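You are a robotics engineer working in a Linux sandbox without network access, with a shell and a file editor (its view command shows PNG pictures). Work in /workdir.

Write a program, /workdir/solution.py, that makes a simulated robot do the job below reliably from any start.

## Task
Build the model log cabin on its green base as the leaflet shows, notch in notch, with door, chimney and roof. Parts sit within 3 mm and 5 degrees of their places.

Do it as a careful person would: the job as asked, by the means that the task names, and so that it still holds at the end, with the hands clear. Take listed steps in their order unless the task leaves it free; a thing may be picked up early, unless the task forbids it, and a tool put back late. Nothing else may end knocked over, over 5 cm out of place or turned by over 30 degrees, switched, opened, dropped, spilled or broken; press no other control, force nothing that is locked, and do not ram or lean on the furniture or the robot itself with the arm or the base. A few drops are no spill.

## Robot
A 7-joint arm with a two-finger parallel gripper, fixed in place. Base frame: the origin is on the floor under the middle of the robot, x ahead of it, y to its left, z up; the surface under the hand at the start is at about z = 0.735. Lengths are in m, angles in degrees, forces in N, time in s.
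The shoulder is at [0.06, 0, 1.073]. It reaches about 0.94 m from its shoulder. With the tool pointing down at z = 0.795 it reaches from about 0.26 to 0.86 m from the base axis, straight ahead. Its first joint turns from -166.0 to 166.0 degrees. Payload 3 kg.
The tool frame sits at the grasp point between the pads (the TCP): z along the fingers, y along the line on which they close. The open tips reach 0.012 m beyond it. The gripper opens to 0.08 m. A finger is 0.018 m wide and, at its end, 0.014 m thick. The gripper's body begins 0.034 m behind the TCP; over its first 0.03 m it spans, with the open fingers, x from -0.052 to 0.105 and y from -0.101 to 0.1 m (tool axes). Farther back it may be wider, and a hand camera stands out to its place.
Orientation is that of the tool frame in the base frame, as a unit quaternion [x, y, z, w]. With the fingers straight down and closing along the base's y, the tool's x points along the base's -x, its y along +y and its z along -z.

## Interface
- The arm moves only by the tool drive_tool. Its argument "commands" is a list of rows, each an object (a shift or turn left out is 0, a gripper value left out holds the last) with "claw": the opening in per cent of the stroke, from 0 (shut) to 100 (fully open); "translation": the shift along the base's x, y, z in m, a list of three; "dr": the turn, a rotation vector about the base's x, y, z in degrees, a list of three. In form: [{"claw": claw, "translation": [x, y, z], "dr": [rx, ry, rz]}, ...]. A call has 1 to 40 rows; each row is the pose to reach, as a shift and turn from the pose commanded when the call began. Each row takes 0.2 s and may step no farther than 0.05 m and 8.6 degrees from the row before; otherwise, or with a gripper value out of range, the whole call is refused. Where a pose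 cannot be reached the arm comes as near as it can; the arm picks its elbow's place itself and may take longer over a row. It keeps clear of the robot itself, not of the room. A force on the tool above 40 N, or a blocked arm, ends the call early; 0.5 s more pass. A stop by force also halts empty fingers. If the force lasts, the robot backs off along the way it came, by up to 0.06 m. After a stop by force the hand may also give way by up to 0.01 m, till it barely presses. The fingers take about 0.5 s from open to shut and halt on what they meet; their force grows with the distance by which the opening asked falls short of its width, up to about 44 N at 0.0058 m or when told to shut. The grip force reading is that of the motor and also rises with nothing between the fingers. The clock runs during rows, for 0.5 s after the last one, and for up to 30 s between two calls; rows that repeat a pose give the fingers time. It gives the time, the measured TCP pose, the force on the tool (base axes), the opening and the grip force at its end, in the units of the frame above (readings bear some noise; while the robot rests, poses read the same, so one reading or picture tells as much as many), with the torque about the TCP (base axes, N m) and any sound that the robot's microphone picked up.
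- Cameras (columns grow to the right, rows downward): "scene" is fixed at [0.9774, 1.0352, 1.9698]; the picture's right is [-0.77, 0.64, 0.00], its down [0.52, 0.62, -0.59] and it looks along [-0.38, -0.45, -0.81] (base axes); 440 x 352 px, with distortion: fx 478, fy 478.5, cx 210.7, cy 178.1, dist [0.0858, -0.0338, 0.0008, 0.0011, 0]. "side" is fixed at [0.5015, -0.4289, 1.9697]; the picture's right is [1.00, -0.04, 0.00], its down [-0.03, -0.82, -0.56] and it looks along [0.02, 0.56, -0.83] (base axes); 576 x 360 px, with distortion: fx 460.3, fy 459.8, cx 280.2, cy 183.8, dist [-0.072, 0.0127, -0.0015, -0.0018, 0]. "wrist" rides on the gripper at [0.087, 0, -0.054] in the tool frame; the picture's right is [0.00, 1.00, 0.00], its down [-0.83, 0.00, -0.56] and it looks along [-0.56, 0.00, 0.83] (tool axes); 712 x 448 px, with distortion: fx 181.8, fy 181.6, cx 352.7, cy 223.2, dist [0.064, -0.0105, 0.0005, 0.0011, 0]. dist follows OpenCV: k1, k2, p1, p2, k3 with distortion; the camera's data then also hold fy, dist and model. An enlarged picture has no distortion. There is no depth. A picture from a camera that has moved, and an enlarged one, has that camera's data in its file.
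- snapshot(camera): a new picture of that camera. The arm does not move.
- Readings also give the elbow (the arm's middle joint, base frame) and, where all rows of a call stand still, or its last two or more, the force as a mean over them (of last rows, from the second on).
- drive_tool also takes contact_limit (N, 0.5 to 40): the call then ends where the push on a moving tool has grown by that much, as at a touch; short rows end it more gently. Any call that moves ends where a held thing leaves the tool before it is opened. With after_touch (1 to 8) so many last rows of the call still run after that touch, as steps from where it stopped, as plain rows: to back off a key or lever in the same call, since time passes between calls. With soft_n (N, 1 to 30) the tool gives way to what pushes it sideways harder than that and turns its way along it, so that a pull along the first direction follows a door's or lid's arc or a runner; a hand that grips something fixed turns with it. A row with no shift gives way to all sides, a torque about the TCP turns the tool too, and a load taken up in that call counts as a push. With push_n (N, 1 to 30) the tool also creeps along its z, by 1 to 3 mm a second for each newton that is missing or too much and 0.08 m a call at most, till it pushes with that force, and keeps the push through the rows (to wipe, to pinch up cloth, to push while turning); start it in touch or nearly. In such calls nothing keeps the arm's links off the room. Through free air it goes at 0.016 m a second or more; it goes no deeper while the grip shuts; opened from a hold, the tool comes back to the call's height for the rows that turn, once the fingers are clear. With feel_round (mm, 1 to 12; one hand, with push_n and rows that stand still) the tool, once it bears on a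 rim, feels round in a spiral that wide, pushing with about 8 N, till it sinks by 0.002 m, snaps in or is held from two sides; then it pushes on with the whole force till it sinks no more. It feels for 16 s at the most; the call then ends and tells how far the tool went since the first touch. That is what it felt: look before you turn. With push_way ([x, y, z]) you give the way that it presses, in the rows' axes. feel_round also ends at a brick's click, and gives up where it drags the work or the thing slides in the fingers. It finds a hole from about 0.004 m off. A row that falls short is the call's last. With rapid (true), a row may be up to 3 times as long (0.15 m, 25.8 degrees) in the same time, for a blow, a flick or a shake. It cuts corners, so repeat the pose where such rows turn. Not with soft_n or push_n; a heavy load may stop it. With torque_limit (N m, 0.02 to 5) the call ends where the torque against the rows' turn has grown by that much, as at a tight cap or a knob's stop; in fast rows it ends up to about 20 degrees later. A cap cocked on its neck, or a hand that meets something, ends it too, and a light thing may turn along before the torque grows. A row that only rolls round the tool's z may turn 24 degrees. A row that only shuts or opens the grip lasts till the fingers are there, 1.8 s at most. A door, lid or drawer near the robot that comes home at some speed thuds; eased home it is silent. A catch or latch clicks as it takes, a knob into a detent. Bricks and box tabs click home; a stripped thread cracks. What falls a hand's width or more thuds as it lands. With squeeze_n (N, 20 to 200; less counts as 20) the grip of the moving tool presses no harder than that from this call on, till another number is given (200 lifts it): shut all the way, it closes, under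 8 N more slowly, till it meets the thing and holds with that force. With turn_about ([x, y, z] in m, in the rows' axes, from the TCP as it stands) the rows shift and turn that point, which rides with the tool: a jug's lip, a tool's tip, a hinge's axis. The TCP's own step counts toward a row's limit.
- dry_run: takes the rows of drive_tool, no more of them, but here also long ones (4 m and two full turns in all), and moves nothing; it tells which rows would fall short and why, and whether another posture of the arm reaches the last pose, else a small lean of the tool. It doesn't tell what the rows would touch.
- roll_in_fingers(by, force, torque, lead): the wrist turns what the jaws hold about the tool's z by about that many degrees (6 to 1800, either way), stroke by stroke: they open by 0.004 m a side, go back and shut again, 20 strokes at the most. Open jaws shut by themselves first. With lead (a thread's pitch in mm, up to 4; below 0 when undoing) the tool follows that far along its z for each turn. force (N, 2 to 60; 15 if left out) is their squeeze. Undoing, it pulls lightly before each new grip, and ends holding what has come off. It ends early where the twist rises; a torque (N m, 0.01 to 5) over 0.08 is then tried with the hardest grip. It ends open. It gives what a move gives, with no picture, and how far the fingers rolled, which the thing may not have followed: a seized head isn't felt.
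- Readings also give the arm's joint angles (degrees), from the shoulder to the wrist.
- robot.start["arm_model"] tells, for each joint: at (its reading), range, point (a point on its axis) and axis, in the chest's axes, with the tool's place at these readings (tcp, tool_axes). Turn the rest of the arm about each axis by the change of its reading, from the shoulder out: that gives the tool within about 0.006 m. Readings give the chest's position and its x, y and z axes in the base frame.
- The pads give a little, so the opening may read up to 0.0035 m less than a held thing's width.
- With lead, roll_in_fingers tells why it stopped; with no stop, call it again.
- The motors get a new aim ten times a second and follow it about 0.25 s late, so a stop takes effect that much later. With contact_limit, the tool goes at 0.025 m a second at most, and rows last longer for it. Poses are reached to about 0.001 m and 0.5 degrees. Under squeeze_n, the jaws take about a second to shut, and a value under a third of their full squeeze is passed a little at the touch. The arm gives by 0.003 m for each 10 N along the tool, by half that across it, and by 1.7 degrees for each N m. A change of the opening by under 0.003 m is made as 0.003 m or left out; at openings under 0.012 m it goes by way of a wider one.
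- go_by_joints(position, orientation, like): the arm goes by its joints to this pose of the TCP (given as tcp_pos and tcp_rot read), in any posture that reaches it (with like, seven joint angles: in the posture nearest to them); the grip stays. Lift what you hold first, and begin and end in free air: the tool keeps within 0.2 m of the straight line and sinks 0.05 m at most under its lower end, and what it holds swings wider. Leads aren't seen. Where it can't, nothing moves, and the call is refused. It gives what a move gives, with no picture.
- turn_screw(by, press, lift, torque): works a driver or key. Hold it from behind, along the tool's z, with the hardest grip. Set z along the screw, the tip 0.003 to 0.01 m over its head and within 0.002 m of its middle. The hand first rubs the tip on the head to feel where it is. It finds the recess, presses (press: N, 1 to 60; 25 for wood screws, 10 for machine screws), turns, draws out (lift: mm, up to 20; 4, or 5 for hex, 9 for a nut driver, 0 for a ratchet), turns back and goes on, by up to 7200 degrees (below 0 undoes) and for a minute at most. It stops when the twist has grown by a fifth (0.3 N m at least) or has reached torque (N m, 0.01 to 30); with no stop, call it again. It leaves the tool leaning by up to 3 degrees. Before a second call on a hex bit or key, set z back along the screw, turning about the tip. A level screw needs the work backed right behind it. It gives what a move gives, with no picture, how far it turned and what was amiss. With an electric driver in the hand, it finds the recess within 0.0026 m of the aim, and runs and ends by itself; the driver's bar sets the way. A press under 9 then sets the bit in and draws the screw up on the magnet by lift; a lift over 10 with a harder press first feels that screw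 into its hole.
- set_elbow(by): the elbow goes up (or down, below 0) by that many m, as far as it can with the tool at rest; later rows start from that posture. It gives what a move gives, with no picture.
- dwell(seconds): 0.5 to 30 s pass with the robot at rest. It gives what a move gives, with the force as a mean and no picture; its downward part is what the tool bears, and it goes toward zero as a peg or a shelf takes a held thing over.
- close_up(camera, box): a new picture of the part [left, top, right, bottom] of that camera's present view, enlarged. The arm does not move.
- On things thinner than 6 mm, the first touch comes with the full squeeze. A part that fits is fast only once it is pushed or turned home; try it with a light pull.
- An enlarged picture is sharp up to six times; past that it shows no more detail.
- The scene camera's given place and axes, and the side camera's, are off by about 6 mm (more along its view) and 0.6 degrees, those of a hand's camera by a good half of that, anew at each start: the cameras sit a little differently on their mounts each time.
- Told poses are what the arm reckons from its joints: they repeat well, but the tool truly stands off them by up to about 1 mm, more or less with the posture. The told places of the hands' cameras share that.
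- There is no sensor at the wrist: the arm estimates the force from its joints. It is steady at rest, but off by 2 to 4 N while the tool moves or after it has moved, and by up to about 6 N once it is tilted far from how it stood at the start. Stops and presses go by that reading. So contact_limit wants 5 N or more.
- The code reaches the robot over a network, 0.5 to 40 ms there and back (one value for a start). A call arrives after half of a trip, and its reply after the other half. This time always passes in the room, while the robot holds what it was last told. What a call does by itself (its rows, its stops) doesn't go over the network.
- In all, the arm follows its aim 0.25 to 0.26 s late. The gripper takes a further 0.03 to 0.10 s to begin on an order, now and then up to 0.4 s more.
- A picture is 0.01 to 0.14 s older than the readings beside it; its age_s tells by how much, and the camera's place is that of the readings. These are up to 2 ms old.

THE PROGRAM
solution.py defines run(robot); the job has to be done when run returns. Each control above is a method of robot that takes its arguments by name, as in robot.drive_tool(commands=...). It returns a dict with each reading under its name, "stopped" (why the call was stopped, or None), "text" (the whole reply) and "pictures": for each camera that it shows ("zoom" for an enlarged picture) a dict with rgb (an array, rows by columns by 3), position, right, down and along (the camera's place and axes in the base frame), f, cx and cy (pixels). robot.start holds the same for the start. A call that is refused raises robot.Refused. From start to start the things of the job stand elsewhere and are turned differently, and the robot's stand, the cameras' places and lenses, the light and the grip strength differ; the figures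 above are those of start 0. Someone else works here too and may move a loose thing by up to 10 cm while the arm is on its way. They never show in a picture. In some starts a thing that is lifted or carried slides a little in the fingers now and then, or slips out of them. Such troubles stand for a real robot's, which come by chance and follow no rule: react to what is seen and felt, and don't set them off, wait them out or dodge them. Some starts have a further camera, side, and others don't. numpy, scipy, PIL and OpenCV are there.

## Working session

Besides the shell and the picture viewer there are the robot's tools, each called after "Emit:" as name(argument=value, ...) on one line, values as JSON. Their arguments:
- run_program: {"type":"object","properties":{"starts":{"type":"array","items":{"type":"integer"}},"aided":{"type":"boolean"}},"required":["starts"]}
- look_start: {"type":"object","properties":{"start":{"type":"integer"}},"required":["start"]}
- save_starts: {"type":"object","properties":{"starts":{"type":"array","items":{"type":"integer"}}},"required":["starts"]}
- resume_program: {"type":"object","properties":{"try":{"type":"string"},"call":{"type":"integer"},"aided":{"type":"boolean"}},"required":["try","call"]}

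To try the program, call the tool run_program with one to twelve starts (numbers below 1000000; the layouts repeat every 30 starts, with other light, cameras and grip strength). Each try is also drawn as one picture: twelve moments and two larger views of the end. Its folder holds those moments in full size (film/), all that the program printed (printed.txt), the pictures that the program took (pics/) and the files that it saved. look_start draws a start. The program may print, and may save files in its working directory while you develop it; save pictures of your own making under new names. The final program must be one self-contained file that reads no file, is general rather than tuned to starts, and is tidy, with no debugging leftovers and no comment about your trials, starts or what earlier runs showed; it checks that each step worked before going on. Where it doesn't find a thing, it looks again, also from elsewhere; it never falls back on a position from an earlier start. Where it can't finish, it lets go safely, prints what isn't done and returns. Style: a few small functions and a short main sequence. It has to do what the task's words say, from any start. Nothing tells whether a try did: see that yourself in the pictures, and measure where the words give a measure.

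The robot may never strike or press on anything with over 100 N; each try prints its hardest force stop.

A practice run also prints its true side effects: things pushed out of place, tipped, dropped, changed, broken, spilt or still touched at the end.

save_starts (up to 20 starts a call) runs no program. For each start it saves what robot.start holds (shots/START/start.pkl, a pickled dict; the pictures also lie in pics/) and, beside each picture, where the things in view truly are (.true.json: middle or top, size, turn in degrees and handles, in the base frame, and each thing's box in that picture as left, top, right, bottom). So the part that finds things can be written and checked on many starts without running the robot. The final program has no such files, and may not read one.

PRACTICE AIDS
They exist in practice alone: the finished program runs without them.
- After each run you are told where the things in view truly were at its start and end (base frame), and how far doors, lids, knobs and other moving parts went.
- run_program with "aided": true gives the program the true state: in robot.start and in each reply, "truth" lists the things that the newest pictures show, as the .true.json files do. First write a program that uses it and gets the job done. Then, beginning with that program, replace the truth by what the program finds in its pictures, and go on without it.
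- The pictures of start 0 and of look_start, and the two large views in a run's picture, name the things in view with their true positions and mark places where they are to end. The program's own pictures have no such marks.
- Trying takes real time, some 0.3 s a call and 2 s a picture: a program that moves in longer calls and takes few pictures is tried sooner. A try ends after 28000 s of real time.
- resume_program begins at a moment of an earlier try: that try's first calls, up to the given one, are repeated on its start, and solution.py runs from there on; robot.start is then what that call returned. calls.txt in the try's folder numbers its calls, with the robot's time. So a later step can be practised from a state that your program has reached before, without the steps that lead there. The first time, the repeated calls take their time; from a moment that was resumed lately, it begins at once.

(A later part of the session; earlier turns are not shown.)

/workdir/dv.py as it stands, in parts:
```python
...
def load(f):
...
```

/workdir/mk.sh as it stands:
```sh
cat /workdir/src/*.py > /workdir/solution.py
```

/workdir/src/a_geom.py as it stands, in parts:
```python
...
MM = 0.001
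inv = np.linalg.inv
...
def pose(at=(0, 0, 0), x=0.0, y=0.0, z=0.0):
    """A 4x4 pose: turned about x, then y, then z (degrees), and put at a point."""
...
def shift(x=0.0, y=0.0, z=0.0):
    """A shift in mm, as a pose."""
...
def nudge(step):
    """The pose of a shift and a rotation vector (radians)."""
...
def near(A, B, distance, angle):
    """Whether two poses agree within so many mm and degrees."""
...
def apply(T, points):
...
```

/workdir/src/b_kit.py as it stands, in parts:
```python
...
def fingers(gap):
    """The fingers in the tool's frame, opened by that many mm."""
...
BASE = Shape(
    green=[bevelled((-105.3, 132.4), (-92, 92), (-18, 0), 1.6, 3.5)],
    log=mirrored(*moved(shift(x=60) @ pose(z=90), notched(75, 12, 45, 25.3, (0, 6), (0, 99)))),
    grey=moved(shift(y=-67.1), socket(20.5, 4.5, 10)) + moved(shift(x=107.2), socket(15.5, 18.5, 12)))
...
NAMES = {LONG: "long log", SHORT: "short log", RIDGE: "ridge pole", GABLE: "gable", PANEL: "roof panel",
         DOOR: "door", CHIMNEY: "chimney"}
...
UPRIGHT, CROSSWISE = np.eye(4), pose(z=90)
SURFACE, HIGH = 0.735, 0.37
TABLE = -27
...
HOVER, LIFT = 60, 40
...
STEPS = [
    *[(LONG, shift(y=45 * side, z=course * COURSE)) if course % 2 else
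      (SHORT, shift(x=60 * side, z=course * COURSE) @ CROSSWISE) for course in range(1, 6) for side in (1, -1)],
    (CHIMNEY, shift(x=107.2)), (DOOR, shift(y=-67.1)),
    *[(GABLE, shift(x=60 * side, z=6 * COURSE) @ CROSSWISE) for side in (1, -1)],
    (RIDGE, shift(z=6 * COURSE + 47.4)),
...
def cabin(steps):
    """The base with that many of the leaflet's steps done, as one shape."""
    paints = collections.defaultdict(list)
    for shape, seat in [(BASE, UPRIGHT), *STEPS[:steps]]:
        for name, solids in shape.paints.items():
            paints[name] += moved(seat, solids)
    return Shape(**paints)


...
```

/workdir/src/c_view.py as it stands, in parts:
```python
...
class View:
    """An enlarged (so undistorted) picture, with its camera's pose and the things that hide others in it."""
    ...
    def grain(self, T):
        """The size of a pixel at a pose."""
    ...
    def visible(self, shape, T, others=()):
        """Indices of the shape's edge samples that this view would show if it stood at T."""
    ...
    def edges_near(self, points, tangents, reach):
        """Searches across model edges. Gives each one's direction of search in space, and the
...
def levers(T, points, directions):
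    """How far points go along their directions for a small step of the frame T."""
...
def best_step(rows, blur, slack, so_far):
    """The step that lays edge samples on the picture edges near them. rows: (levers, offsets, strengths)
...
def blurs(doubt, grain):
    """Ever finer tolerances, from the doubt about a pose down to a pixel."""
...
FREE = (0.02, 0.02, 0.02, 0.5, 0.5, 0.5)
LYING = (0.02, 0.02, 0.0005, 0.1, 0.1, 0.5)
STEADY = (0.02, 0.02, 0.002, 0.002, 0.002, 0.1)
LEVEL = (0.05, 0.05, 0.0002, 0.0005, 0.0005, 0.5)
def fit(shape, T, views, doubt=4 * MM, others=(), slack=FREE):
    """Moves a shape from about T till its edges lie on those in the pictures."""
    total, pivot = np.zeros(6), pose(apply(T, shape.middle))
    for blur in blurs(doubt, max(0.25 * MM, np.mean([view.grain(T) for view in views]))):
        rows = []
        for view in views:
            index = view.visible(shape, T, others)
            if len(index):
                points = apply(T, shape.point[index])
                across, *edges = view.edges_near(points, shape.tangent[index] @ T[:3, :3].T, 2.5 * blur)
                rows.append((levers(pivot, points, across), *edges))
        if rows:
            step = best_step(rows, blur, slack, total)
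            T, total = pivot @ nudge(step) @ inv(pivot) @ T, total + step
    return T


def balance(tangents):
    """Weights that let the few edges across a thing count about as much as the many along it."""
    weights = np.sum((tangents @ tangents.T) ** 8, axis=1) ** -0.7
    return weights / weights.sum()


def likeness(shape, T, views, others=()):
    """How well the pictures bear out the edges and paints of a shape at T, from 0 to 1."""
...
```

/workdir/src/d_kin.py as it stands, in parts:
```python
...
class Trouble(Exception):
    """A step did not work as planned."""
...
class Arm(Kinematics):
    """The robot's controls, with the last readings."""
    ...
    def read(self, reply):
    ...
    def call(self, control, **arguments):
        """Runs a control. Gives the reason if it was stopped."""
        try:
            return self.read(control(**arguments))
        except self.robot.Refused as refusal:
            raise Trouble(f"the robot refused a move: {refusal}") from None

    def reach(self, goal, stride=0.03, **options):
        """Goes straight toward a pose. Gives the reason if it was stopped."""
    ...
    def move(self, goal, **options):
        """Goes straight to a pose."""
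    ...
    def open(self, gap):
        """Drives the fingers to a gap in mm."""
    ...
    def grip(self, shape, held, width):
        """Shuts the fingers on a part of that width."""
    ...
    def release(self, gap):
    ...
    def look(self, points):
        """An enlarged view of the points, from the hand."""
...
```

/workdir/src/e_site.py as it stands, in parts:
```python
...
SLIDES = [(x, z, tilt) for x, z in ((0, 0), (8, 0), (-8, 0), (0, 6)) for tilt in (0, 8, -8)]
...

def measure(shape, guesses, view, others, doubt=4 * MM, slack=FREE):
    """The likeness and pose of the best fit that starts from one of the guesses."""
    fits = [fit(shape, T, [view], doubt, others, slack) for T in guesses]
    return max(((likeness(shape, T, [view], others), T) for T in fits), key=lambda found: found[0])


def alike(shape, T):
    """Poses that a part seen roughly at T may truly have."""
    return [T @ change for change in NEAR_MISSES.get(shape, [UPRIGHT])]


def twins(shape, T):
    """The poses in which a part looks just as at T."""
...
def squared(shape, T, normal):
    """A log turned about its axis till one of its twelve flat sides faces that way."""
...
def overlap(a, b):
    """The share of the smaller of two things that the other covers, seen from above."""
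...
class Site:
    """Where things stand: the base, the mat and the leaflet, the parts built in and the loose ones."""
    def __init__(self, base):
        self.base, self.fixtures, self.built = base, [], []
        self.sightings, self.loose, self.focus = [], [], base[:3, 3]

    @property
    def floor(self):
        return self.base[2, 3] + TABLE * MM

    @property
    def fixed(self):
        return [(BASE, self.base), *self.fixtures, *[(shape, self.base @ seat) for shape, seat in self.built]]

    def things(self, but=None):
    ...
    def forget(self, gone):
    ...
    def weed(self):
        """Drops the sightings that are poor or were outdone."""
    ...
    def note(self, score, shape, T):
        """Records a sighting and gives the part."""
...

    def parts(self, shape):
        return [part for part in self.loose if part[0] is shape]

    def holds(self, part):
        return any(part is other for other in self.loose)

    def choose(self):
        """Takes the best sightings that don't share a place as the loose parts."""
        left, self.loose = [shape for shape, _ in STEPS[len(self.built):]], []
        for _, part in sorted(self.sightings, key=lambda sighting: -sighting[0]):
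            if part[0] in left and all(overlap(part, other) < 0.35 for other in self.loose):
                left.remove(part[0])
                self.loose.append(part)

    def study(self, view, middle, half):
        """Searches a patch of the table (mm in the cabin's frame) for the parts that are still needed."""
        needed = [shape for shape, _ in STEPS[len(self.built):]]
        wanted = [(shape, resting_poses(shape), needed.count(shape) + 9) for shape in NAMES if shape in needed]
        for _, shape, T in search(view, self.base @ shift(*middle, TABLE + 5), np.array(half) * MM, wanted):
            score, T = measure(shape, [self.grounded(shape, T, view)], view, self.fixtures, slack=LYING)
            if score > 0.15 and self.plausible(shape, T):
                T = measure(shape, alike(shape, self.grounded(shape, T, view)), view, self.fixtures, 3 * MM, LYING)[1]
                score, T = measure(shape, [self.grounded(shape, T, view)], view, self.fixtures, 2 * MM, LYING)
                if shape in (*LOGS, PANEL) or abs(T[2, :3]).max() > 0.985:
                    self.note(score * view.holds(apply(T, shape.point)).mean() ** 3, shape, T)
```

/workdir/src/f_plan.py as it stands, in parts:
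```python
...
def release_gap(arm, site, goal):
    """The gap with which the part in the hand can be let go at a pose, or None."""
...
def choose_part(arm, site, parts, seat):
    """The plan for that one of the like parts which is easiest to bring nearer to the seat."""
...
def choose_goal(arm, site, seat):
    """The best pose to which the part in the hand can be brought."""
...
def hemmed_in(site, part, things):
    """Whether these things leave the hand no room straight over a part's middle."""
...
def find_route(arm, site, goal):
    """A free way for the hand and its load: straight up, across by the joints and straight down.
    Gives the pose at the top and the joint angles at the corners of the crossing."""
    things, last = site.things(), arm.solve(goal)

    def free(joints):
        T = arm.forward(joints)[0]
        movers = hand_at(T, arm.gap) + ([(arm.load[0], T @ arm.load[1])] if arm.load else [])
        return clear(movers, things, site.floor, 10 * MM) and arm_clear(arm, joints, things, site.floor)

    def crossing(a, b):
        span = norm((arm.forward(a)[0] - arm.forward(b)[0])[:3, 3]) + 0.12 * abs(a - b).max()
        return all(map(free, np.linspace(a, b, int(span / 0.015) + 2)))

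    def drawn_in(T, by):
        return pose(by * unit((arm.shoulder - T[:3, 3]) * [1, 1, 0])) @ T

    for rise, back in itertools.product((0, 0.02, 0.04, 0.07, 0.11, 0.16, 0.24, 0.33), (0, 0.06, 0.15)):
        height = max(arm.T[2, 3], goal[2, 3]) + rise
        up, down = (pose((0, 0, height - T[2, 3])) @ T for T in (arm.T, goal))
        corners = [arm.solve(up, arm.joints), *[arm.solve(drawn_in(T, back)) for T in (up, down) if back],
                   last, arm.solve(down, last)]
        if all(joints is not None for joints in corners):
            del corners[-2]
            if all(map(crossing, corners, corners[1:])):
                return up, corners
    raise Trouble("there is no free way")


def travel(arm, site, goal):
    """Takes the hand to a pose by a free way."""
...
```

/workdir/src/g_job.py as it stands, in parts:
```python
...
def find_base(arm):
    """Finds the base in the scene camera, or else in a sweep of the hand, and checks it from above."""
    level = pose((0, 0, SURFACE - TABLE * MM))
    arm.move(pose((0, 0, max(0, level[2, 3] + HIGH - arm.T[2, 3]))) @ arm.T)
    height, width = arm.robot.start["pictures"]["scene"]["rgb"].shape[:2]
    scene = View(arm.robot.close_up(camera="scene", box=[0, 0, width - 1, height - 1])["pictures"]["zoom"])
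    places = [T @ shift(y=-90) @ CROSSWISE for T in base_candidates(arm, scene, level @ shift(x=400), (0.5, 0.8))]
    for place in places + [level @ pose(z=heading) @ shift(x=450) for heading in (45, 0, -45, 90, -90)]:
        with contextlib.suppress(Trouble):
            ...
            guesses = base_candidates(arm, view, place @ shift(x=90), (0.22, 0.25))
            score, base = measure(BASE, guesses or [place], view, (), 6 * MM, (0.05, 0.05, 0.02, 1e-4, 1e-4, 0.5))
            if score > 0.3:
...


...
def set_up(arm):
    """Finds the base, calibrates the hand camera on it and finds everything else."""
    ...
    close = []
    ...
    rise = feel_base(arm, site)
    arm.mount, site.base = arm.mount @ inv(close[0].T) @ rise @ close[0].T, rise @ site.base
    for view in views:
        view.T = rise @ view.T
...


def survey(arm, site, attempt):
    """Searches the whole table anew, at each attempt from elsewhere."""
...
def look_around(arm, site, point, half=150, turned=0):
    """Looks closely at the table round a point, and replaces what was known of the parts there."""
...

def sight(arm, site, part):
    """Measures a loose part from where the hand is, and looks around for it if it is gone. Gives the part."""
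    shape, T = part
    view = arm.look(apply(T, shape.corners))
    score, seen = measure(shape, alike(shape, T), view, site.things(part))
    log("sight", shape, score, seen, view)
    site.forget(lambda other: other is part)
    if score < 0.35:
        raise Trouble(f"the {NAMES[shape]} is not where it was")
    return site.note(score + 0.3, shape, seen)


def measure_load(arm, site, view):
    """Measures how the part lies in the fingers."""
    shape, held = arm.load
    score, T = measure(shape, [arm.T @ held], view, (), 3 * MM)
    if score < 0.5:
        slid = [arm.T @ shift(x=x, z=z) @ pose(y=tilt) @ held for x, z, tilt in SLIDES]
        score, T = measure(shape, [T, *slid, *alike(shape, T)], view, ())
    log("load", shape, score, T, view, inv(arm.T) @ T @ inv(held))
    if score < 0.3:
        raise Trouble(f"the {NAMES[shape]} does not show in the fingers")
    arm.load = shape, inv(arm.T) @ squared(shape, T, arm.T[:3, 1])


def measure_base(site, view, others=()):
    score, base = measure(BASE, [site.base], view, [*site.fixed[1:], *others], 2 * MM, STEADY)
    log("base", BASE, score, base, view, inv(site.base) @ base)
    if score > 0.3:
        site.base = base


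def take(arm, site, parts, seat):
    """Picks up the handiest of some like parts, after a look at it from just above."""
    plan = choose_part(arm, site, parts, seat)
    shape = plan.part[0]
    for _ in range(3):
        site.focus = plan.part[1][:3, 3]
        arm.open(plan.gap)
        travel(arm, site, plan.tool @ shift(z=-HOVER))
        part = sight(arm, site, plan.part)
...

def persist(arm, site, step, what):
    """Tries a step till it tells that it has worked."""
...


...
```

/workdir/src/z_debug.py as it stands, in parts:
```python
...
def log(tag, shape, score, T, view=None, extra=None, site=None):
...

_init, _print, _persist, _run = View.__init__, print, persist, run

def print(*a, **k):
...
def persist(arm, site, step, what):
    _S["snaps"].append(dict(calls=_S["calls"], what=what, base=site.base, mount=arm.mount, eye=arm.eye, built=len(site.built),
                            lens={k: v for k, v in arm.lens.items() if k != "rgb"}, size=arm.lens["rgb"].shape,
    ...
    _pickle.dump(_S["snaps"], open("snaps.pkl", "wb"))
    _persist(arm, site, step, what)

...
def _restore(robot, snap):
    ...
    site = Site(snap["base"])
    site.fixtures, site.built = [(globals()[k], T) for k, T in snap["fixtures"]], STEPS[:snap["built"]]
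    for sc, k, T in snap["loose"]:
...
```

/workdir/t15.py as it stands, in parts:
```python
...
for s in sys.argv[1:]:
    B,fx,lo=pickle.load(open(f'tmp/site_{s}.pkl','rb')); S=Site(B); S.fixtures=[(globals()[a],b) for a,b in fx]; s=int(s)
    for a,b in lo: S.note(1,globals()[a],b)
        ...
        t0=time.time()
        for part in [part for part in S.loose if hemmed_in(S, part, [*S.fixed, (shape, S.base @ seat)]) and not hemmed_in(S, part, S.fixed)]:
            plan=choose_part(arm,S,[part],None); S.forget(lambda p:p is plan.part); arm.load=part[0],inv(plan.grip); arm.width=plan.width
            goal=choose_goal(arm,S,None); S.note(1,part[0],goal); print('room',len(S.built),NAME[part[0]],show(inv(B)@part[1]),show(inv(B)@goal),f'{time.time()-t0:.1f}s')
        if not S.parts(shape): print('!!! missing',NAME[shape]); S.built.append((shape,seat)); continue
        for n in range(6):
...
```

```bash
cd /workdir && python - <<'E'
def sub(p,*pairs):
    s=open(p).read()
    for a,b in pairs:
        assert a in s,(p,a)
        s=s.replace(a,b)
    open(p,'w').write(s)
def between(p,a,b,new):
    s=open(p).read(); i=s.index(a); j=s.index(b,i) if b else len(s); open(p,'w').write(s[:i]+new+s[j:])
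open('ed.py','w').write('''def sub(p,*pairs):
    p='/workdir/src/'+p+'.py'; s=open(p).read()
    for a,b in pairs:
        assert a in s,(p,a)
        s=s.replace(a,b)
    open(p,'w').write(s)
def between(p,a,b,new):
    p='/workdir/src/'+p+'.py'; s=open(p).read(); i=s.index(a); j=s.index(b,i) if b else len(s); open(p,'w').write(s[:i]+new+s[j:])
''')
from ed import *
sub('b_kit',('''    """The base with that many of the leaflet's steps done, as one shape."""''','''    """The base with the parts of these steps, as one shape."""'''),
 ("[(BASE, UPRIGHT), *STEPS[:steps]]","[(BASE, UPRIGHT), *[STEPS[step] for step in steps]]"))
between('c_view',"    total, pivot = np.zeros(6), pose(apply(T, shape.middle))","def balance",'''    total, pivot = np.zeros(6), pose(apply(T, shape.middle))
    shown = [(view, index) for view in views if len(index := view.visible(shape, T, others))]
    for blur in blurs(doubt, max(0.25 * MM, np.mean([view.grain(T) for view in views]))) if shown else ():
        rows = []
        for view, index in shown:
            points = apply(T, shape.point[index])
            across, *edges = view.edges_near(points, shape.tangent[index] @ T[:3, :3].T, 2.5 * blur)
            rows.append((levers(pivot, points, across), *edges))
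        step = best_step(rows, blur, slack, total)
        T, total = pivot @ nudge(step) @ inv(pivot) @ T, total + step
    return T


''')
sub('c_view',("STEADY = (0.02, 0.02, 0.002, 0.002, 0.002, 0.1)","STEADY = (0.02, 0.02, 0.002, 1e-4, 1e-4, 0.1)"))
sub('d_kin',('''        try:
            return self.read(control(**arguments))
        except self.robot.Refused as refusal:
            raise Trouble(f"the robot refused a move: {refusal}") from None
''','''        try:
            stopped = self.read(control(**arguments))
        except self.robot.Refused as refusal:
            raise Trouble(f"the robot refused a move: {refusal}") from None
        if self.load and (self.gap < self.width - 5 or "left the tool" in (stopped or "")):
            shape, self.load = self.load[0], None
            raise Trouble(f"the {NAMES[shape]} slipped out of the fingers")
        return stopped
'''))
between('e_site',"def measure(","def alike",'''def measure(shape, guesses, view, others, doubts=(4,), slack=FREE):
    """The likeness and pose of the best fit that starts from one of the guesses, with one of the doubts (mm)."""
    fits = [fit(shape, T, [view], doubt * MM, others, slack) for T in guesses for doubt in doubts]
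    return max(((likeness(shape, T, [view], others), T) for T in fits), key=lambda found: found[0])


''')
sub('e_site',("view, self.fixtures, 3 * MM, LYING)[1]","view, self.fixtures, [3], LYING)[1]"),("view, self.fixtures, 2 * MM, LYING)","view, self.fixtures, [2], LYING)"),
("""        self.base, self.fixtures, self.built = base, [], []
        self.sightings, self.loose, self.focus = [], [], base[:3, 3]
""","""        self.base, self.fixtures, self.built, self.sightings, self.loose = base, [], (), [], []
        self.floor = base[2, 3] + TABLE * MM
"""),
("""    def floor(self):
        return self.base[2, 3] + TABLE * MM
""","""    def to_do(self):
        return [step for step in range(len(STEPS)) if step not in self.built]
"""),
("*[(shape, self.base @ seat) for shape, seat in self.built]]","*[(STEPS[step][0], self.base @ STEPS[step][1]) for step in self.built]]"),
("[shape for shape, _ in STEPS[len(self.built):]]","[STEPS[step][0] for step in self.to_do]"),
("""    def parts(self, shape):
        return [part for part in self.loose if part[0] is shape]
""","""    def parts(self, shape):
        \"\"\"The loose parts of a shape; only those on the base, if there are any.\"\"\"
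        parts = [part for part in self.loose if part[0] is shape]
        return [part for part in parts if self.on_base(part)] or parts

    def on_base(self, part):
        return overlap(part, (BASE, self.base)) > 0.15

    def fills(self, part, seat):
        \"\"\"Whether a part sits in a seat.\"\"\"
        return any(near(part[1], twin, 2.5, 4) for twin in twins(part[0], self.base @ seat))
"""))
sub('f_plan',("""        height = max(arm.T[2, 3], goal[2, 3]) + rise
        up, down = (pose((0, 0, height - T[2, 3])) @ T for T in (arm.T, goal))
""","""        height = min(max(arm.T[2, 3], goal[2, 3]), site.floor + 0.2) + rise
        up, down = (pose((0, 0, max(0, height - T[2, 3]))) @ T for T in (arm.T, goal))
"""))
sub('g_job',("view, (), 6 * MM, (0.05","view, (), [6], (0.05"),
("    arm.mount, site.base = arm.mount @ inv(close[0].T) @ rise @ close[0].T, rise @ site.base\n","    arm.mount, site = arm.mount @ inv(close[0].T) @ rise @ close[0].T, Site(rise @ site.base)\n"))
between('g_job',"def sight(",None,'''def sight(arm, site, part):
    """Measures a loose part from where the hand is. Gives the part."""
    shape, T = part
    view = arm.look(apply(T, shape.corners))
    score, seen = measure(shape, alike(shape, T), view, site.things(part), (1.5, 4))
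    log("sight", shape, score, seen, view)
    site.forget(lambda other: other is part)
    if score < 0.4:
        raise Trouble(f"the {NAMES[shape]} is not where it was")
    return site.note(score + 0.3, shape, seen)


def measure_load(arm, view):
    """Measures how the part lies in the fingers."""
    shape, held = arm.load
    score, T = measure(shape, [arm.T @ held], view, (), (0.6, 1.5, 3))
    if score < 0.5:
        slid = [arm.T @ shift(x=x, z=z) @ pose(y=tilt) @ held for x, z, tilt in SLIDES]
        score, T = measure(shape, [*slid, *alike(shape, T)], view, (), (1, 4))
    log("load", shape, score, T, view, inv(arm.T) @ T @ inv(held))
    if score < 0.3:
        raise Trouble(f"the {NAMES[shape]} does not show in the fingers")
    arm.load = shape, inv(arm.T) @ squared(shape, T, arm.T[:3, 1])


def measure_cabin(site, view, part):
    """Measures where the cabin stands, in a view that this part hides some of."""
    score, base = measure(cabin(site.built), [site.base], view, [part], [2], STEADY)
    log("base", BASE, score, base, view, inv(site.base) @ base)
    if score > 0.25:
        site.base = base


def take(arm, site, parts, seat):
    """Picks up the handiest of some like parts, after a look at it from just above."""
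    plan = choose_part(arm, site, parts, seat)
    shape = plan.part[0]
    for _ in range(3):
        arm.open(plan.gap)
        travel(arm, site, plan.tool @ shift(z=-HOVER))
        part = sight(arm, site, plan.part)
        if near(part[1], plan.part[1], 2, 2):
            break
        plan = choose_part(arm, site, [part], seat)
        if near(arm.T, plan.tool @ shift(z=-HOVER), 10, 8):
            arm.open(plan.gap)
            break
    else:
        raise Trouble(f"the {NAMES[shape]} does not stay put")
    tool = part[1] @ inv(plan.part[1]) @ plan.tool
    log("take", shape, plan.cost, tool, None, plan.grip)
    arm.move(tool @ shift(z=-35))
    arm.move(tool, contact_limit=8)
    site.forget(lambda other: other is part)
    arm.grip(shape, inv(plan.grip), plan.width)
    arm.move(shift(z=LIFT) @ arm.T)
    measure_load(arm, arm.look(apply(arm.T @ arm.load[1], shape.corners)))


def line_up(arm, site, goal):
    """Brings the part in the hand just over a pose (in the cabin's frame), by sight of both.
    Gives the tool's pose that puts it there and the gap with which to let go."""
    shape = arm.load[0]
    travel(arm, site, shift(z=25) @ site.base @ goal @ inv(arm.load[1]))
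    for _ in range(4):
        view = arm.look(np.vstack([apply(arm.T @ arm.load[1], shape.corners), apply(site.base, BASE.corners)]))
        measure_load(arm, view)
        measure_cabin(site, view, (shape, arm.T @ arm.load[1]))
        tool, gap = site.base @ goal @ inv(arm.load[1]), release_gap(arm, site, site.base @ goal)
        if not gap:
            raise Trouble(f"the fingers have no room to set the {NAMES[shape]} down")
        steady = near(arm.T, shift(z=25) @ tool, 3, 1.5)
        arm.move(shift(z=15 if steady else 25) @ tool)
        if steady:
            return tool, gap
    raise Trouble(f"the {NAMES[shape]} does not hold still in the fingers")


def set_down(arm, site, seat):
    """Lowers the part in the hand into the seat, or else on to the mat, lets it go and looks where it lies."""
    shape, goal = arm.load[0], inv(site.base) @ choose_goal(arm, site, seat)
    tool, gap = line_up(arm, site, goal)
    stopped = arm.reach(shift(z=6) @ tool, contact_limit=6) or arm.reach(tool, stride=0.002, contact_limit=6)
    log("down", shape, stopped, arm.T @ arm.load[1], None, inv(tool) @ arm.T)
    if (arm.T - tool)[2, 3] > 2.5 * MM:
        raise Trouble(f"the {NAMES[shape]} does not go down")
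    arm.release(gap)
    arm.move(arm.T @ shift(z=-HOVER))
    view = arm.look(np.vstack([apply(site.base @ goal, shape.corners), apply(site.base, BASE.corners)]))
    measure_cabin(site, view, (shape, site.base @ goal))
    score, T = measure(shape, alike(shape, site.base @ goal), view, site.fixed, (1.5, 4))
    log("seated", shape, score, T, view, inv(site.base @ goal) @ T)
    if score < 0.4:
        raise Trouble(f"the {NAMES[shape]} is not where it was let go")
    site.note(score + 0.3, shape, T)


def recover(arm, site):
    """Backs off after a failed step and, if the hand is empty, looks at what lies under it."""
    arm.reach(arm.T)
    if arm.load:
        arm.reach(shift(z=LIFT if arm.T[2, 3] < site.floor + 0.25 else 0) @ arm.T)
    elif arm.T[2, 3] < site.floor + HIGH:
        point = arm.T[:3, 3]
        arm.open(min(arm.gap + 8, 80))
        arm.reach(arm.T @ shift(z=-HOVER))
        look_around(arm, site, point)
        site.weed()


def in_the_way(site, shape, seat):
    """The loose parts that lie on the base, or that the hand could no longer get at once this seat is filled."""
    return [part for part in site.loose if site.on_base(part) and part[0] is not shape
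            or hemmed_in(site, part, [*site.fixed, (shape, site.base @ seat)]) and not hemmed_in(site, part, site.fixed)]


def advance(arm, site, shape, seat, attempt):
    """Makes one move toward filling a seat: clears a part out of the way, or brings one nearer to the seat."""
    if not arm.load:
        if not site.parts(shape) or attempt % 5 == 4:
            survey(arm, site, attempt)
        if not site.parts(shape):
            raise Trouble(f"no {NAMES[shape]} is in sight")
        parts = attempt < 3 and in_the_way(site, shape, seat)[:1] or site.parts(shape)
        take(arm, site, parts, seat if parts[0][0] is shape else None)
    set_down(arm, site, seat if arm.load[0] is shape else None)


def build_in(arm, site, step):
    """Works at one of the leaflet's steps till its part is seen in its seat."""
    shape, seat = STEPS[step]
    for attempt in range(14):
        try:
            advance(arm, site, shape, seat, attempt)
        except Trouble as trouble:
            print(f"Trying again: {trouble}")
            with contextlib.suppress(Trouble):
                recover(arm, site)
        if any(site.fills(part, seat) for part in site.parts(shape)):
            site.built += (step,)
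            return site.forget(lambda part: site.fills(part, seat))
    raise Trouble(f"the {NAMES[shape]} could not be seated")


def build(arm, site):
    while site.to_do:
        build_in(arm, site, site.to_do[0])


def run(robot):
    arm = Arm(robot)
    site = set_up(arm)
    log("setup", BASE, 0, site.base, None, arm.mount, site)
    try:
        build(arm, site)
    except Trouble as trouble:
        print(f"Not done: {trouble}")
    arm.reach(shift(z=100) @ arm.T)
''')
sub('z_debug',("_init, _print, _persist, _run = View.__init__, print, persist, run","_init, _print, _build_in, _run = View.__init__, print, build_in, run"),
("def persist(arm, site, step, what):","def build_in(arm, site, step):"),("what=what","what='make room'"),("_persist(arm, site, step, what)","_build_in(arm, site, step)"),
('STEPS[:snap["built"]]','tuple(range(snap["built"]))'))
s=open('t15.py').read()
s=s.replace("S.built.append((shape,seat))","S.built+=(len(S.built),)").replace("[part for part in S.loose if hemmed_in(S, part, [*S.fixed, (shape, S.base @ seat)]) and not hemmed_in(S, part, S.fixed)]","in_the_way(S,shape,seat)")
s=s.replace("B,fx,lo=pickle.load(open(f'tmp/site_{s}.pkl','rb'));","B,fx,lo=getsite(s);")
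open('t15.py','w').write(s)
open('lib.py','a').write('''
def getsite(s):
    f=sorted(glob.glob(f'/workdir/runs/*_start{s}/snaps.pkl')); f=[x for x in f if pickle.load(open(x,'rb'))[0]['built']==0]
    if not f: return pickle.load(open(f'/workdir/tmp/site_{s}.pkl','rb'))
    n=pickle.load(open(f[-1],'rb'))[0]; return n['base'],n['fixtures'],[(k,T) for _,k,T in n['loose']]
''')
E
sh mk.sh; python t15.py 0 | cut -c1-150 | tail -4
```

```text
GABLE [252.6  30.2  -5.9   0.6  -0.1  -0.1] lean 1 0 30.5 [ -0.   0.  35. 180.   0.   0.]  (85, 4) 0.6s
RIDGE [-325.7 -124.2   -7.9   30.     0.    -0. ] lean 0 30 31 [  0.    4.    6.9 150.    0.    0. ]  (133, 2) 0.7s
PANEL [ 405.6 -130.1   -9.6   -4.2    1.8   96.2] lean 5 22 28 [ -0.   0.  19. 180.   0. 180.]  (123, 2) 3.4s
PANEL [-457.7  -41.6  -15.3    1.2    6.2  170.1] lean 6 29 28 [ -0.   0.  19. 180.   0. 180.]  (123, 4) 0.6s
```

Emit:
run_program(starts=[0,1,10,12], aided=true)

```text
start 0: the program ran to its end; ended at 256 s after 202 calls; force stops 0; side effects: cabin short0 is still touched; picture: runs/017_start0/film.png
truly, at the start (base frame, m): model cabin base middle [0.541, 0.418, 0.759], turned -45.0 degrees; long toy log middle [0.25, 0.469, 0.756], turned -45.0 degrees; long toy log middle [0.285, 0.504, 0.756], turned -45.0 degrees; short toy log middle [0.589, 0.13, 0.756], turned -45.0 degrees; short toy log middle [0.624, 0.165, 0.756], turned -45.0 degrees; long toy log middle [0.32, 0.54, 0.756], turned -45.0 degrees; long toy log middle [0.356, 0.575, 0.756], turned -45.0 degrees; short toy log middle [0.66, 0.2, 0.756], turned -45.0 degrees; short toy log middle [0.695, 0.236, 0.756], turned -45.0 degrees; long toy log middle [0.391, 0.61, 0.756], turned -45.0 degrees; long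 toy log middle [0.348, 0.802, 0.752], turned -80.0 degrees; toy gable middle [0.73, 0.271, 0.775], turned -45.0 degrees; toy roof panel middle [0.177, 0.723, 0.752], turned 125.0 degrees; toy gable middle [0.766, 0.306, 0.775], turned -45.0 degrees; toy roof panel middle [0.725, 0.05, 0.756], turned -128.0 degrees; toy ridge pole middle [0.426, 0.306, 0.752], turned -45.0 degrees
truly, at the end (base frame, m): model cabin base middle [0.541, 0.418, 0.759], turned -45.0 degrees; long toy log middle [0.5, 0.397, 0.774], turned -45.0 degrees; long toy log middle [0.285, 0.504, 0.756], turned -45.0 degrees; short toy log middle [0.489, 0.47, 0.931], turned -135.0 degrees; short toy log middle [0.573, 0.385, 0.787], turned -135.0 degrees; long toy log middle [0.32, 0.54, 0.756], turned -45.0 degrees; long toy log middle [0.356, 0.575, 0.756], turned -45.0 degrees; short toy log middle [0.66, 0.2, 0.756], turned -45.0 degrees; short toy log middle [0.695, 0.236, 0.756], turned -45.0 degrees; long toy log middle [0.563, 0.46, 0.774], turned -45.0 degrees; long toy log middle [0.348, 0.802, 0.752], turned -80.0 degrees; toy gable middle [0.73, 0.271, 0.775], turned -45.0 degrees; toy roof panel middle [0.177, 0.723, 0.752], turned 125.0 degrees; toy gable middle [0.766, 0.306, 0.775], turned -45.0 degrees; toy roof panel middle [0.725, 0.05, 0.756], turned -128.0 degrees; toy ridge pole middle [0.426, 0.306, 0.752], turned -45.0 degrees
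Trying again: the short log does not go down
Trying again: the short log does not go down
Trying again: the short log does not go down
Trying again: the short log does not go down
Trying again: the short log does not go down
Trying again: the short log does not go down
Trying again: the short log does not go down
Trying again: the short log does not go down
Trying again: the short log does not go down
Trying again: the short log does not go down
Trying again: the short log does not go down
Trying again: the short log does not go down
Trying again: the short log does not go down
Trying again: the short log does not go down
Not done: the short log could not be seated

start 1: the program ran to its end; ended at 331 s after 224 calls; force stops 0; side effects: cabin short3 is still touched; picture: runs/017_start1/film.png
truly, at the start (base frame, m): model cabin base middle [0.541, 0.348, 0.759], turned -45.0 degrees; long toy log middle [0.323, 0.246, 0.747], turned 138.0 degrees; long toy log middle [0.285, 0.434, 0.756], turned -45.0 degrees; short toy log middle [0.589, 0.059, 0.756], turned -45.0 degrees; short toy log middle [0.624, 0.094, 0.756], turned -45.0 degrees; long toy log middle [0.32, 0.469, 0.756], turned -45.0 degrees; long toy log middle [0.356, 0.504, 0.756], turned -45.0 degrees; short toy log middle [0.66, 0.13, 0.756], turned -45.0 degrees; short toy log middle [0.695, 0.165, 0.756], turned -45.0 degrees; long toy log middle [0.391, 0.54, 0.756], turned -45.0 degrees; long toy log middle [0.426, 0.575, 0.756], turned -45.0 degrees; toy gable middle [0.73, 0.2, 0.775], turned -45.0 degrees; toy roof panel middle [0.087, 0.647, 0.747], turned -147.0 degrees; toy gable middle [0.766, 0.236, 0.775], turned -45.0 degrees; toy roof panel middle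 [0.795, -0.04, 0.752], turned -172.0 degrees; toy ridge pole middle [0.426, 0.236, 0.752], turned -45.0 degrees
truly, at the end (base frame, m): model cabin base middle [0.541, 0.348, 0.759], turned -45.0 degrees; long toy log middle [0.323, 0.246, 0.747], turned 138.0 degrees; long toy log middle [0.499, 0.325, 0.799], turned -45.0 degrees; short toy log middle [0.589, 0.059, 0.756], turned -45.0 degrees; short toy log middle [0.573, 0.316, 0.787], turned -135.0 degrees; long toy log middle [0.563, 0.389, 0.774], turned -45.0 degrees; long toy log middle [0.563, 0.39, 0.799], turned -45.0 degrees; short toy log middle [0.489, 0.4, 0.787], turned -135.0 degrees; short toy log middle [0.574, 0.316, 1.096], turned 45.0 degrees; long toy log middle [0.499, 0.326, 0.774], turned -45.0 degrees; long toy log middle [0.426, 0.575, 0.756], turned -45.0 degrees; toy gable middle [0.73, 0.2, 0.775], turned -45.0 degrees; toy roof panel middle [0.087, 0.647, 0.747], turned -147.0 degrees; toy gable middle [0.766, 0.236, 0.775], turned -45.0 degrees; toy roof panel middle [0.795, -0.04, 0.752], turned -172.0 degrees; toy ridge pole middle [0.291, 0.552, 0.752], turned -45.0 degrees
Trying again: the fingers have no room to set the short log down
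Trying again: there is no place for the short log
Trying again: there is no place for the short log
Trying again: there is no place for the short log
Trying again: there is no place for the short log
Trying again: there is no place for the short log
Trying again: there is no place for the short log
Trying again: there is no place for the short log
Trying again: there is no place for the short log
Trying again: there is no place for the short log
Trying again: there is no place for the short log
Trying again: there is no place for the short log
Trying again: there is no place for the short log
Trying again: there is no place for the short log
Not done: the short log could not be seated

start 10: the program ran to its end; ended at 314 s after 226 calls; force stops 0; side effects: cabin short0 is still touched; picture: runs/017_start10/film.png
truly, at the start (base frame, m): model cabin base middle [0.47, 0.418, 0.759], turned -45.0 degrees; long toy log middle [0.142, 0.444, 0.747], turned -42.0 degrees; long toy log middle [0.214, 0.504, 0.756], turned -45.0 degrees; short toy log middle [0.518, 0.129, 0.756], turned -45.0 degrees; short toy log middle [0.554, 0.165, 0.756], turned -45.0 degrees; long toy log middle [0.25, 0.54, 0.756], turned -45.0 degrees; long toy log middle [0.285, 0.575, 0.756], turned -45.0 degrees; short toy log middle [0.589, 0.2, 0.756], turned -45.0 degrees; short toy log middle [0.624, 0.235, 0.756], turned -45.0 degrees; long toy log middle [0.32, 0.61, 0.756], turned -45.0 degrees; long toy log middle [0.287, 0.814, 0.747], turned 149.0 degrees; toy gable middle [0.686, 0.246, 0.775], turned 129.0 degrees; toy roof panel middle [0.125, 0.704, 0.752], turned -19.0 degrees; toy gable middle [0.695, 0.306, 0.775], turned -45.0 degrees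; toy roof panel middle [0.711, 0.024, 0.752], turned -25.0 degrees; toy ridge pole middle [0.303, 0.323, 0.752], turned -22.0 degrees
truly, at the end (base frame, m): model cabin base middle [0.47, 0.418, 0.759], turned -45.0 degrees; long toy log middle [0.142, 0.444, 0.747], turned -42.0 degrees; long toy log middle [0.214, 0.504, 0.756], turned -45.0 degrees; short toy log middle [0.418, 0.471, 0.931], turned -135.0 degrees; short toy log middle [0.503, 0.386, 0.787], turned -135.0 degrees; long toy log middle [0.25, 0.54, 0.756], turned -45.0 degrees; long toy log middle [0.428, 0.396, 0.774], turned -45.0 degrees; short toy log middle [0.589, 0.2, 0.756], turned -45.0 degrees; short toy log middle [0.624, 0.235, 0.756], turned -45.0 degrees; long toy log middle [0.492, 0.46, 0.774], turned -45.0 degrees; long toy log middle [0.287, 0.814, 0.747], turned 149.0 degrees; toy gable middle [0.686, 0.246, 0.775], turned 129.0 degrees; toy roof panel middle [0.125, 0.704, 0.752], turned -19.0 degrees; toy gable middle [0.695, 0.306, 0.775], turned -45.0 degrees; toy roof panel middle [0.711, 0.024, 0.752], turned -25.0 degrees; toy ridge pole middle [0.303, 0.323, 0.752], turned -22.0 degrees
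Trying again: the short log does not go down
Trying again: the short log does not go down
Trying again: the short log does not go down
Trying again: the short log does not go down
Trying again: the short log does not go down
Trying again: the short log does not go down
Trying again: the short log does not go down
Trying again: the short log does not go down
Trying again: the short log does not go down
Trying again: the short log does not go down
Trying again: the short log does not go down
Trying again: the short log does not go down
Trying again: the short log does not go down
Trying again: the short log does not go down
Not done: the short log could not be seated

start 12: the program ran to its end; ended at 618 s after 365 calls; force stops 0; side effects: none; picture: runs/017_start12/film.png
truly, at the start (base frame, m): model cabin base middle [0.541, 0.489, 0.759], turned -45.0 degrees; long toy log middle [0.232, 0.489, 0.747], turned -48.0 degrees; long toy log middle [0.285, 0.575, 0.756], turned -45.0 degrees; short toy log middle [0.589, 0.2, 0.756], turned -45.0 degrees; short toy log middle [0.624, 0.235, 0.756], turned -45.0 degrees; long toy log middle [0.32, 0.61, 0.756], turned -45.0 degrees; long toy log middle [0.356, 0.646, 0.756], turned -45.0 degrees; short toy log middle [0.66, 0.271, 0.756], turned -45.0 degrees; short toy log middle [0.671, 0.329, 0.756], turned -45.0 degrees; long toy log middle [0.391, 0.681, 0.756], turned -45.0 degrees; long toy log middle [0.426, 0.716, 0.756], turned -45.0 degrees; toy gable middle [0.73, 0.342, 0.775], turned -45.0 degrees; toy roof panel middle [0.17, 0.786, 0.752], turned -63.0 degrees; toy gable middle [0.766, 0.377, 0.775], turned -45.0 degrees; toy roof panel middle [0.775, 0.12, 0.752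], turned 117.0 degrees; toy ridge pole middle [0.381, 0.316, 0.743], turned 121.0 degrees
truly, at the end (base frame, m): model cabin base middle [0.541, 0.489, 0.759], turned -45.0 degrees; long toy log middle [0.562, 0.53, 0.823], turned -45.0 degrees; long toy log middle [0.563, 0.531, 0.799], turned -45.0 degrees; short toy log middle [0.489, 0.542, 0.787], turned -135.0 degrees; short toy log middle [0.573, 0.457, 0.787], turned -135.0 degrees; long toy log middle [0.562, 0.531, 0.774], turned -45.0 degrees; long toy log middle [0.499, 0.467, 0.799], turned -45.0 degrees; short toy log middle [0.489, 0.541, 0.811], turned -135.0 degrees; short toy log middle [0.574, 0.457, 0.811], turned -135.0 degrees; long toy log middle [0.499, 0.467, 0.774], turned -45.0 degrees; long toy log middle [0.237, 0.546, 0.756], turned -45.0 degrees; toy gable middle [0.73, 0.342, 0.775], turned -45.0 degrees; toy roof panel middle [0.17, 0.786, 0.752], turned -63.0 degrees; toy gable middle [0.766, 0.377, 0.775], turned -45.0 degrees; toy roof panel middle [0.775, 0.12, 0.752], turned 117.0 degrees; toy ridge pole middle [0.381, 0.316, 0.743], turned 121.0 degrees
Trying again: the long log slipped out of the fingers
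Trying again: the long log is not where it was
Trying again: there is no free way
Trying again: there is no free way
Trying again: there is no free way
Trying again: a place cannot be looked at
Trying again: there is no free way
Trying again: there is no free way
Trying again: there is no free way
Trying again: there is no free way
Trying again: there is no free way
Trying again: there is no free way
Trying again: there is no free way
Trying again: there is no free way
Trying again: there is no free way
Not done: the long log could not be seated
```

```bash
cd /workdir; grep -B7 -A8 -m1 "does not go down" runs/017_start0/log.txt | cut -c1-150; echo;  grep -B6 -A1 -m1 "no room" runs/017_start1/log.txt | cut -c1-150; echo; grep -B5 -A14 -m1 "slipped" runs/017_start12/log.txt | cut -c1-150
```

```text
c93 sight short log 0.67 [ 252.  -170.2   -6.2  -26.2   -0.1   -0.1]  pic24
c93 take short log 1.06 [ 252.  -170.2   -2.2  180.    -0.1   -0.1] [  -0.    -2.     3.5 -150.    -0.     0. ] 
c98 load short log 0.56 [ 251.8 -170.1   33.2  -25.4   -0.1   -0.1] [-0.6  0.2  0.4  4.7  0.  -0. ] pic25
c105 load short log 0.64 [-58.6   1.   47.9  12.6  -0.1 -90.6] [-0.5  1.   3.  12.6  0.1  0.1] pic26
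c105 base  0.53 [-0.2  0.3  0.  -0.  -0.   0.1] [-0.4 -0.1  0.1 -0.   0.   0.1] pic26
c108   ! drive_tool stopped in row 4: the force on the tool changed by as much as was aske [0.3, 1.4, 0.5] 0.022 []
c108 down short log stopped in row 4: the force on the tool  [-60.5   0.2  29.    0.   -0.1 -89.7] [ 0.  -2.  -4.   0.  -0.  -0.3] 
c108 Trying again: the short log does not go down
c112 load short log 0.63 [-60.8   0.2  49.3  11.8  -0.  -90. ] [-0.   1.8  0.3 11.8 -0.1 -0.1] pic27
c112 base  0.55 [-0.4  0.2 -0.  -0.  -0.   0.1] [-0.2 -0.1 -0.  -0.   0.   0. ] pic27
c115   ! drive_tool stopped in row 3: the force on the tool changed by as much as was aske [0.6, 0.4, 0.8] 0.022 []
c115 down short log stopped in row 3: the force on the tool  [-60.9  -0.   28.7  -0.   -0.  -90. ] [ 0.1 -1.7 -3.8 -0.   0.1  0.1] 
c115 Trying again: the short log does not go down
c119 load short log 0.64 [-60.5  -0.1  48.8  11.5   0.4 -89.6] [-0.1  1.4  0.  11.5  0.1  0. ] pic28
c119 base  0.55 [-0.3  0.3 -0.1 -0.  -0.   0.1] [ 0.1  0.1 -0.  -0.   0.   0. ] pic28
c122   ! drive_tool stopped in row 4: the force on the tool changed by as much as was aske [-0.5, 1.4, 0.3] 0.022 []

c182 sight short log 0.68 [252.2 -20.   -6.9   0.4   0.2   0. ]  pic44
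c186 sight short log 0.78 [251.9 -20.4  -6.3   0.1  -0.    0. ]  pic45
c186 take short log 1.56 [ 318.3  -20.4   13.4 -180.    -0.   -90. ] [ 66.4  -0.   19.7 180.    0.  -90. ] 
c191 load short log 0.73 [251.8 -20.2  34.   -0.3   0.1   0.1] [-0.3 -0.2  0.2 -0.2  0.1 -0.2] pic46
c195 load short log 0.64 [60.4  0.2 74.4 -7.1 -0.5 89.5] [-1.6  0.  -0.3  0.3  7.1  0.4] pic47
c195 base  0.53 [-0.2  0.1 -0.1 -0.  -0.   0.1] [-0.2 -0.1 -0.2  0.   0.   0.1] pic47
c195 Trying again: the fingers have no room to set the short log down
c197 Trying again: there is no place for the short log

c28     short log 0.55 [ 250.  -119.5   -5.1   -0.     0.8    0.1]
c28 setup  0 [530.9 498.  762.2   0.    0.  -45. ] [-3.2  2.8 -8.6 -0.1 -0.1  0.3] 
c32 sight long log 0.75 [-227.6   30.5   -6.3    1.8    0.1    0. ]  pic11
c32 take long log 0.27 [-227.6   30.5   -2.3  180.     0.1    0. ] [ -0.   0.   4. 180.   0.   0.] 
c36   ! drive_tool stopped in row 3: the held thing left the tool; the commanded pose is  [-0.6, -0.8, -2.1] 0.0 []
c36 Trying again: the long log slipped out of the fingers
c46 sight long log 0.74 [-227.2  -69.5   -5.8    2.     0.2    0.1]  pic13
c46 take long log 0.28 [-227.2  -69.5   -1.8  180.     0.2    0.1] [ -0.   0.   4. 180.   0.   0.] 
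c51 load long log 0.68 [-227.   -68.8   33.6    2.8    0.1    0.1] [-0.6 -0.5  0.2  2.9  0.2  0.3] pic14
c55 load long log 0.67 [-0.6 44.9 38.6 -2.3  0.3  0.1] [ 0.  -0.1 -0.2 -2.2 -0.2  0. ] pic15
c55 base  0.72 [ 0.9  0.8  0.5  0.  -0.  -0.1] [ 0.9  0.8  0.5  0.  -0.  -0.1] pic15
c58 down long log None [ 1.5 45.8 13.1 -0.1  0.2 -0.2] [ 0.5  0.  -0.3 -0.1 -0.2  0.1] 
c61 base  0.74 [ 0.6  0.9  1.2 -0.  -0.   0. ] [-0.3  0.1  0.7 -0.   0.   0.1] pic16
c61 seated long log 0.72 [ 1.5 45.5 13.4 -2.7 -0.2 -0.1] [ 0.9 -0.4 -0.2 -2.7 -0.2 -0.2] pic16
c66 sight long log 0.76 [-227.9   32.5   -5.5   -7.    -0.     0.4]  pic17
c66 take long log 0.83 [-264.5   32.3   -1.5  180.    -0.     0.4] [-36.6   0.    4.  180.    0.    0. ] 
c71 load long log 0.59 [-227.3   33.4   34.4   -3.4   -0.3   -0. ] [ 0.9 -1.4 -0.  -3.1  0.1  0.5] pic18
c76 load long log 0.59 [  0.4 -43.9  38.   -0.9   0.1   0.3] [-0.3  0.5  0.  -0.9 -0.  -0.1] pic19
c76 base  0.68 [ 0.5  0.1 -0.6 -0.  -0.  -0.2] [-0.1 -0.8 -1.9 -0.   0.  -0.2] pic19
c79   ! drive_tool stopped in row 5: the force on the tool changed by as much as was aske [-0.3, -0.4, 0.7] 0.0226 []
```

```bash
cd /workdir && grep -B12 -A6 -m1 "not where" runs/017_start12/log.txt | cut -c1-150;  python ov.py 017_start0 24 25 26 27
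```

```text
c180 base  0.64 [0.3 0.1 0.3 0.  0.  0.1] [ 0.2  0.5 -0.1  0.   0.  -0. ] pic41
c180 seated short log 0.66 [ 60.6   0.3  50.    4.4  -0.6 -90. ] [-0.1  0.3  0.5  4.4 -0.6 -0.1] pic41
c183 sight short log 0.78 [252.2 -70.   -6.1  -0.8   0.1   0. ]  pic42
c187 sight short log 0.75 [252.3 -69.5  -6.1   1.5   0.1   0. ]  pic43
c187 take short log 1.31 [184.3 -69.5  -2.  180.    0.1   0. ] [-68.   0.   4. 180.   0.   0.] 
c192 load short log 0.62 [252.4 -68.9  33.7   1.7   0.1  -0.1] [ 0.4 -0.5  0.1  1.4 -0.2 -0.1] pic44
c197 load short log 0.65 [-60.3  -0.8  74.9  -0.1  -0.3 -90.2] [ 0.6  0.2  0.1 -0.   0.2 -0. ] pic45
c197 base  0.51 [-0.  -0.5  0.3  0.   0.   0.1] [-0.3 -0.6 -0.1 -0.   0.   0. ] pic45
c200 down short log None [-59.6  -0.   49.5  -0.   -0.2 -89.6] [-0.5 -0.   0.1 -0.   0.2 -0.3] 
c203 base  0.62 [0.  0.1 0.4 0.  0.  0.1] [0.  0.5 0.2 0.  0.  0. ] pic46
c203 seated short log 0.69 [-59.7   0.3  50.2  -0.6  -0.4 -89.6] [-0.3  0.3  0.6 -0.6 -0.4  0.3] pic46
c207 sight long log 0.05 [-228.3   86.2   -0.8   50.7  -11.2   -2.5]  pic47
c207 Trying again: the long log is not where it was
c218 sight long log 0.74 [-203.9 -218.1  -14.5   -0.2    0.1  176.6]  pic49
c218 take long log 1.44 [-204.1 -219.7   -6.7 -168.    -0.1   -3.4] [ -0.   0.   8. 180.   0. 180.] 
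c223 load long log 0.61 [-203.6 -217.7   25.1   -4.9   -0.1  176.8] [ 0.6 -1.5  0.8 -7.2 -0.2 -0.1] pic50
c227 load long log 0.71 [  0.2  45.2  87.   10.7   0.1 180. ] [  0.3  -1.8   0.  -10.7   0.1   0.1] pic51
c227 base  0.7 [ 0.7  1.   0.8  0.   0.  -0.1] [ 0.7  0.9  0.4  0.  -0.  -0.2] pic51
c230 down long log None [  0.5  46.6  63.7   0.1  -0.1 180. ] [-0.3 -0.6 -1.4 -0.1 -0.1 -0. ] 
```

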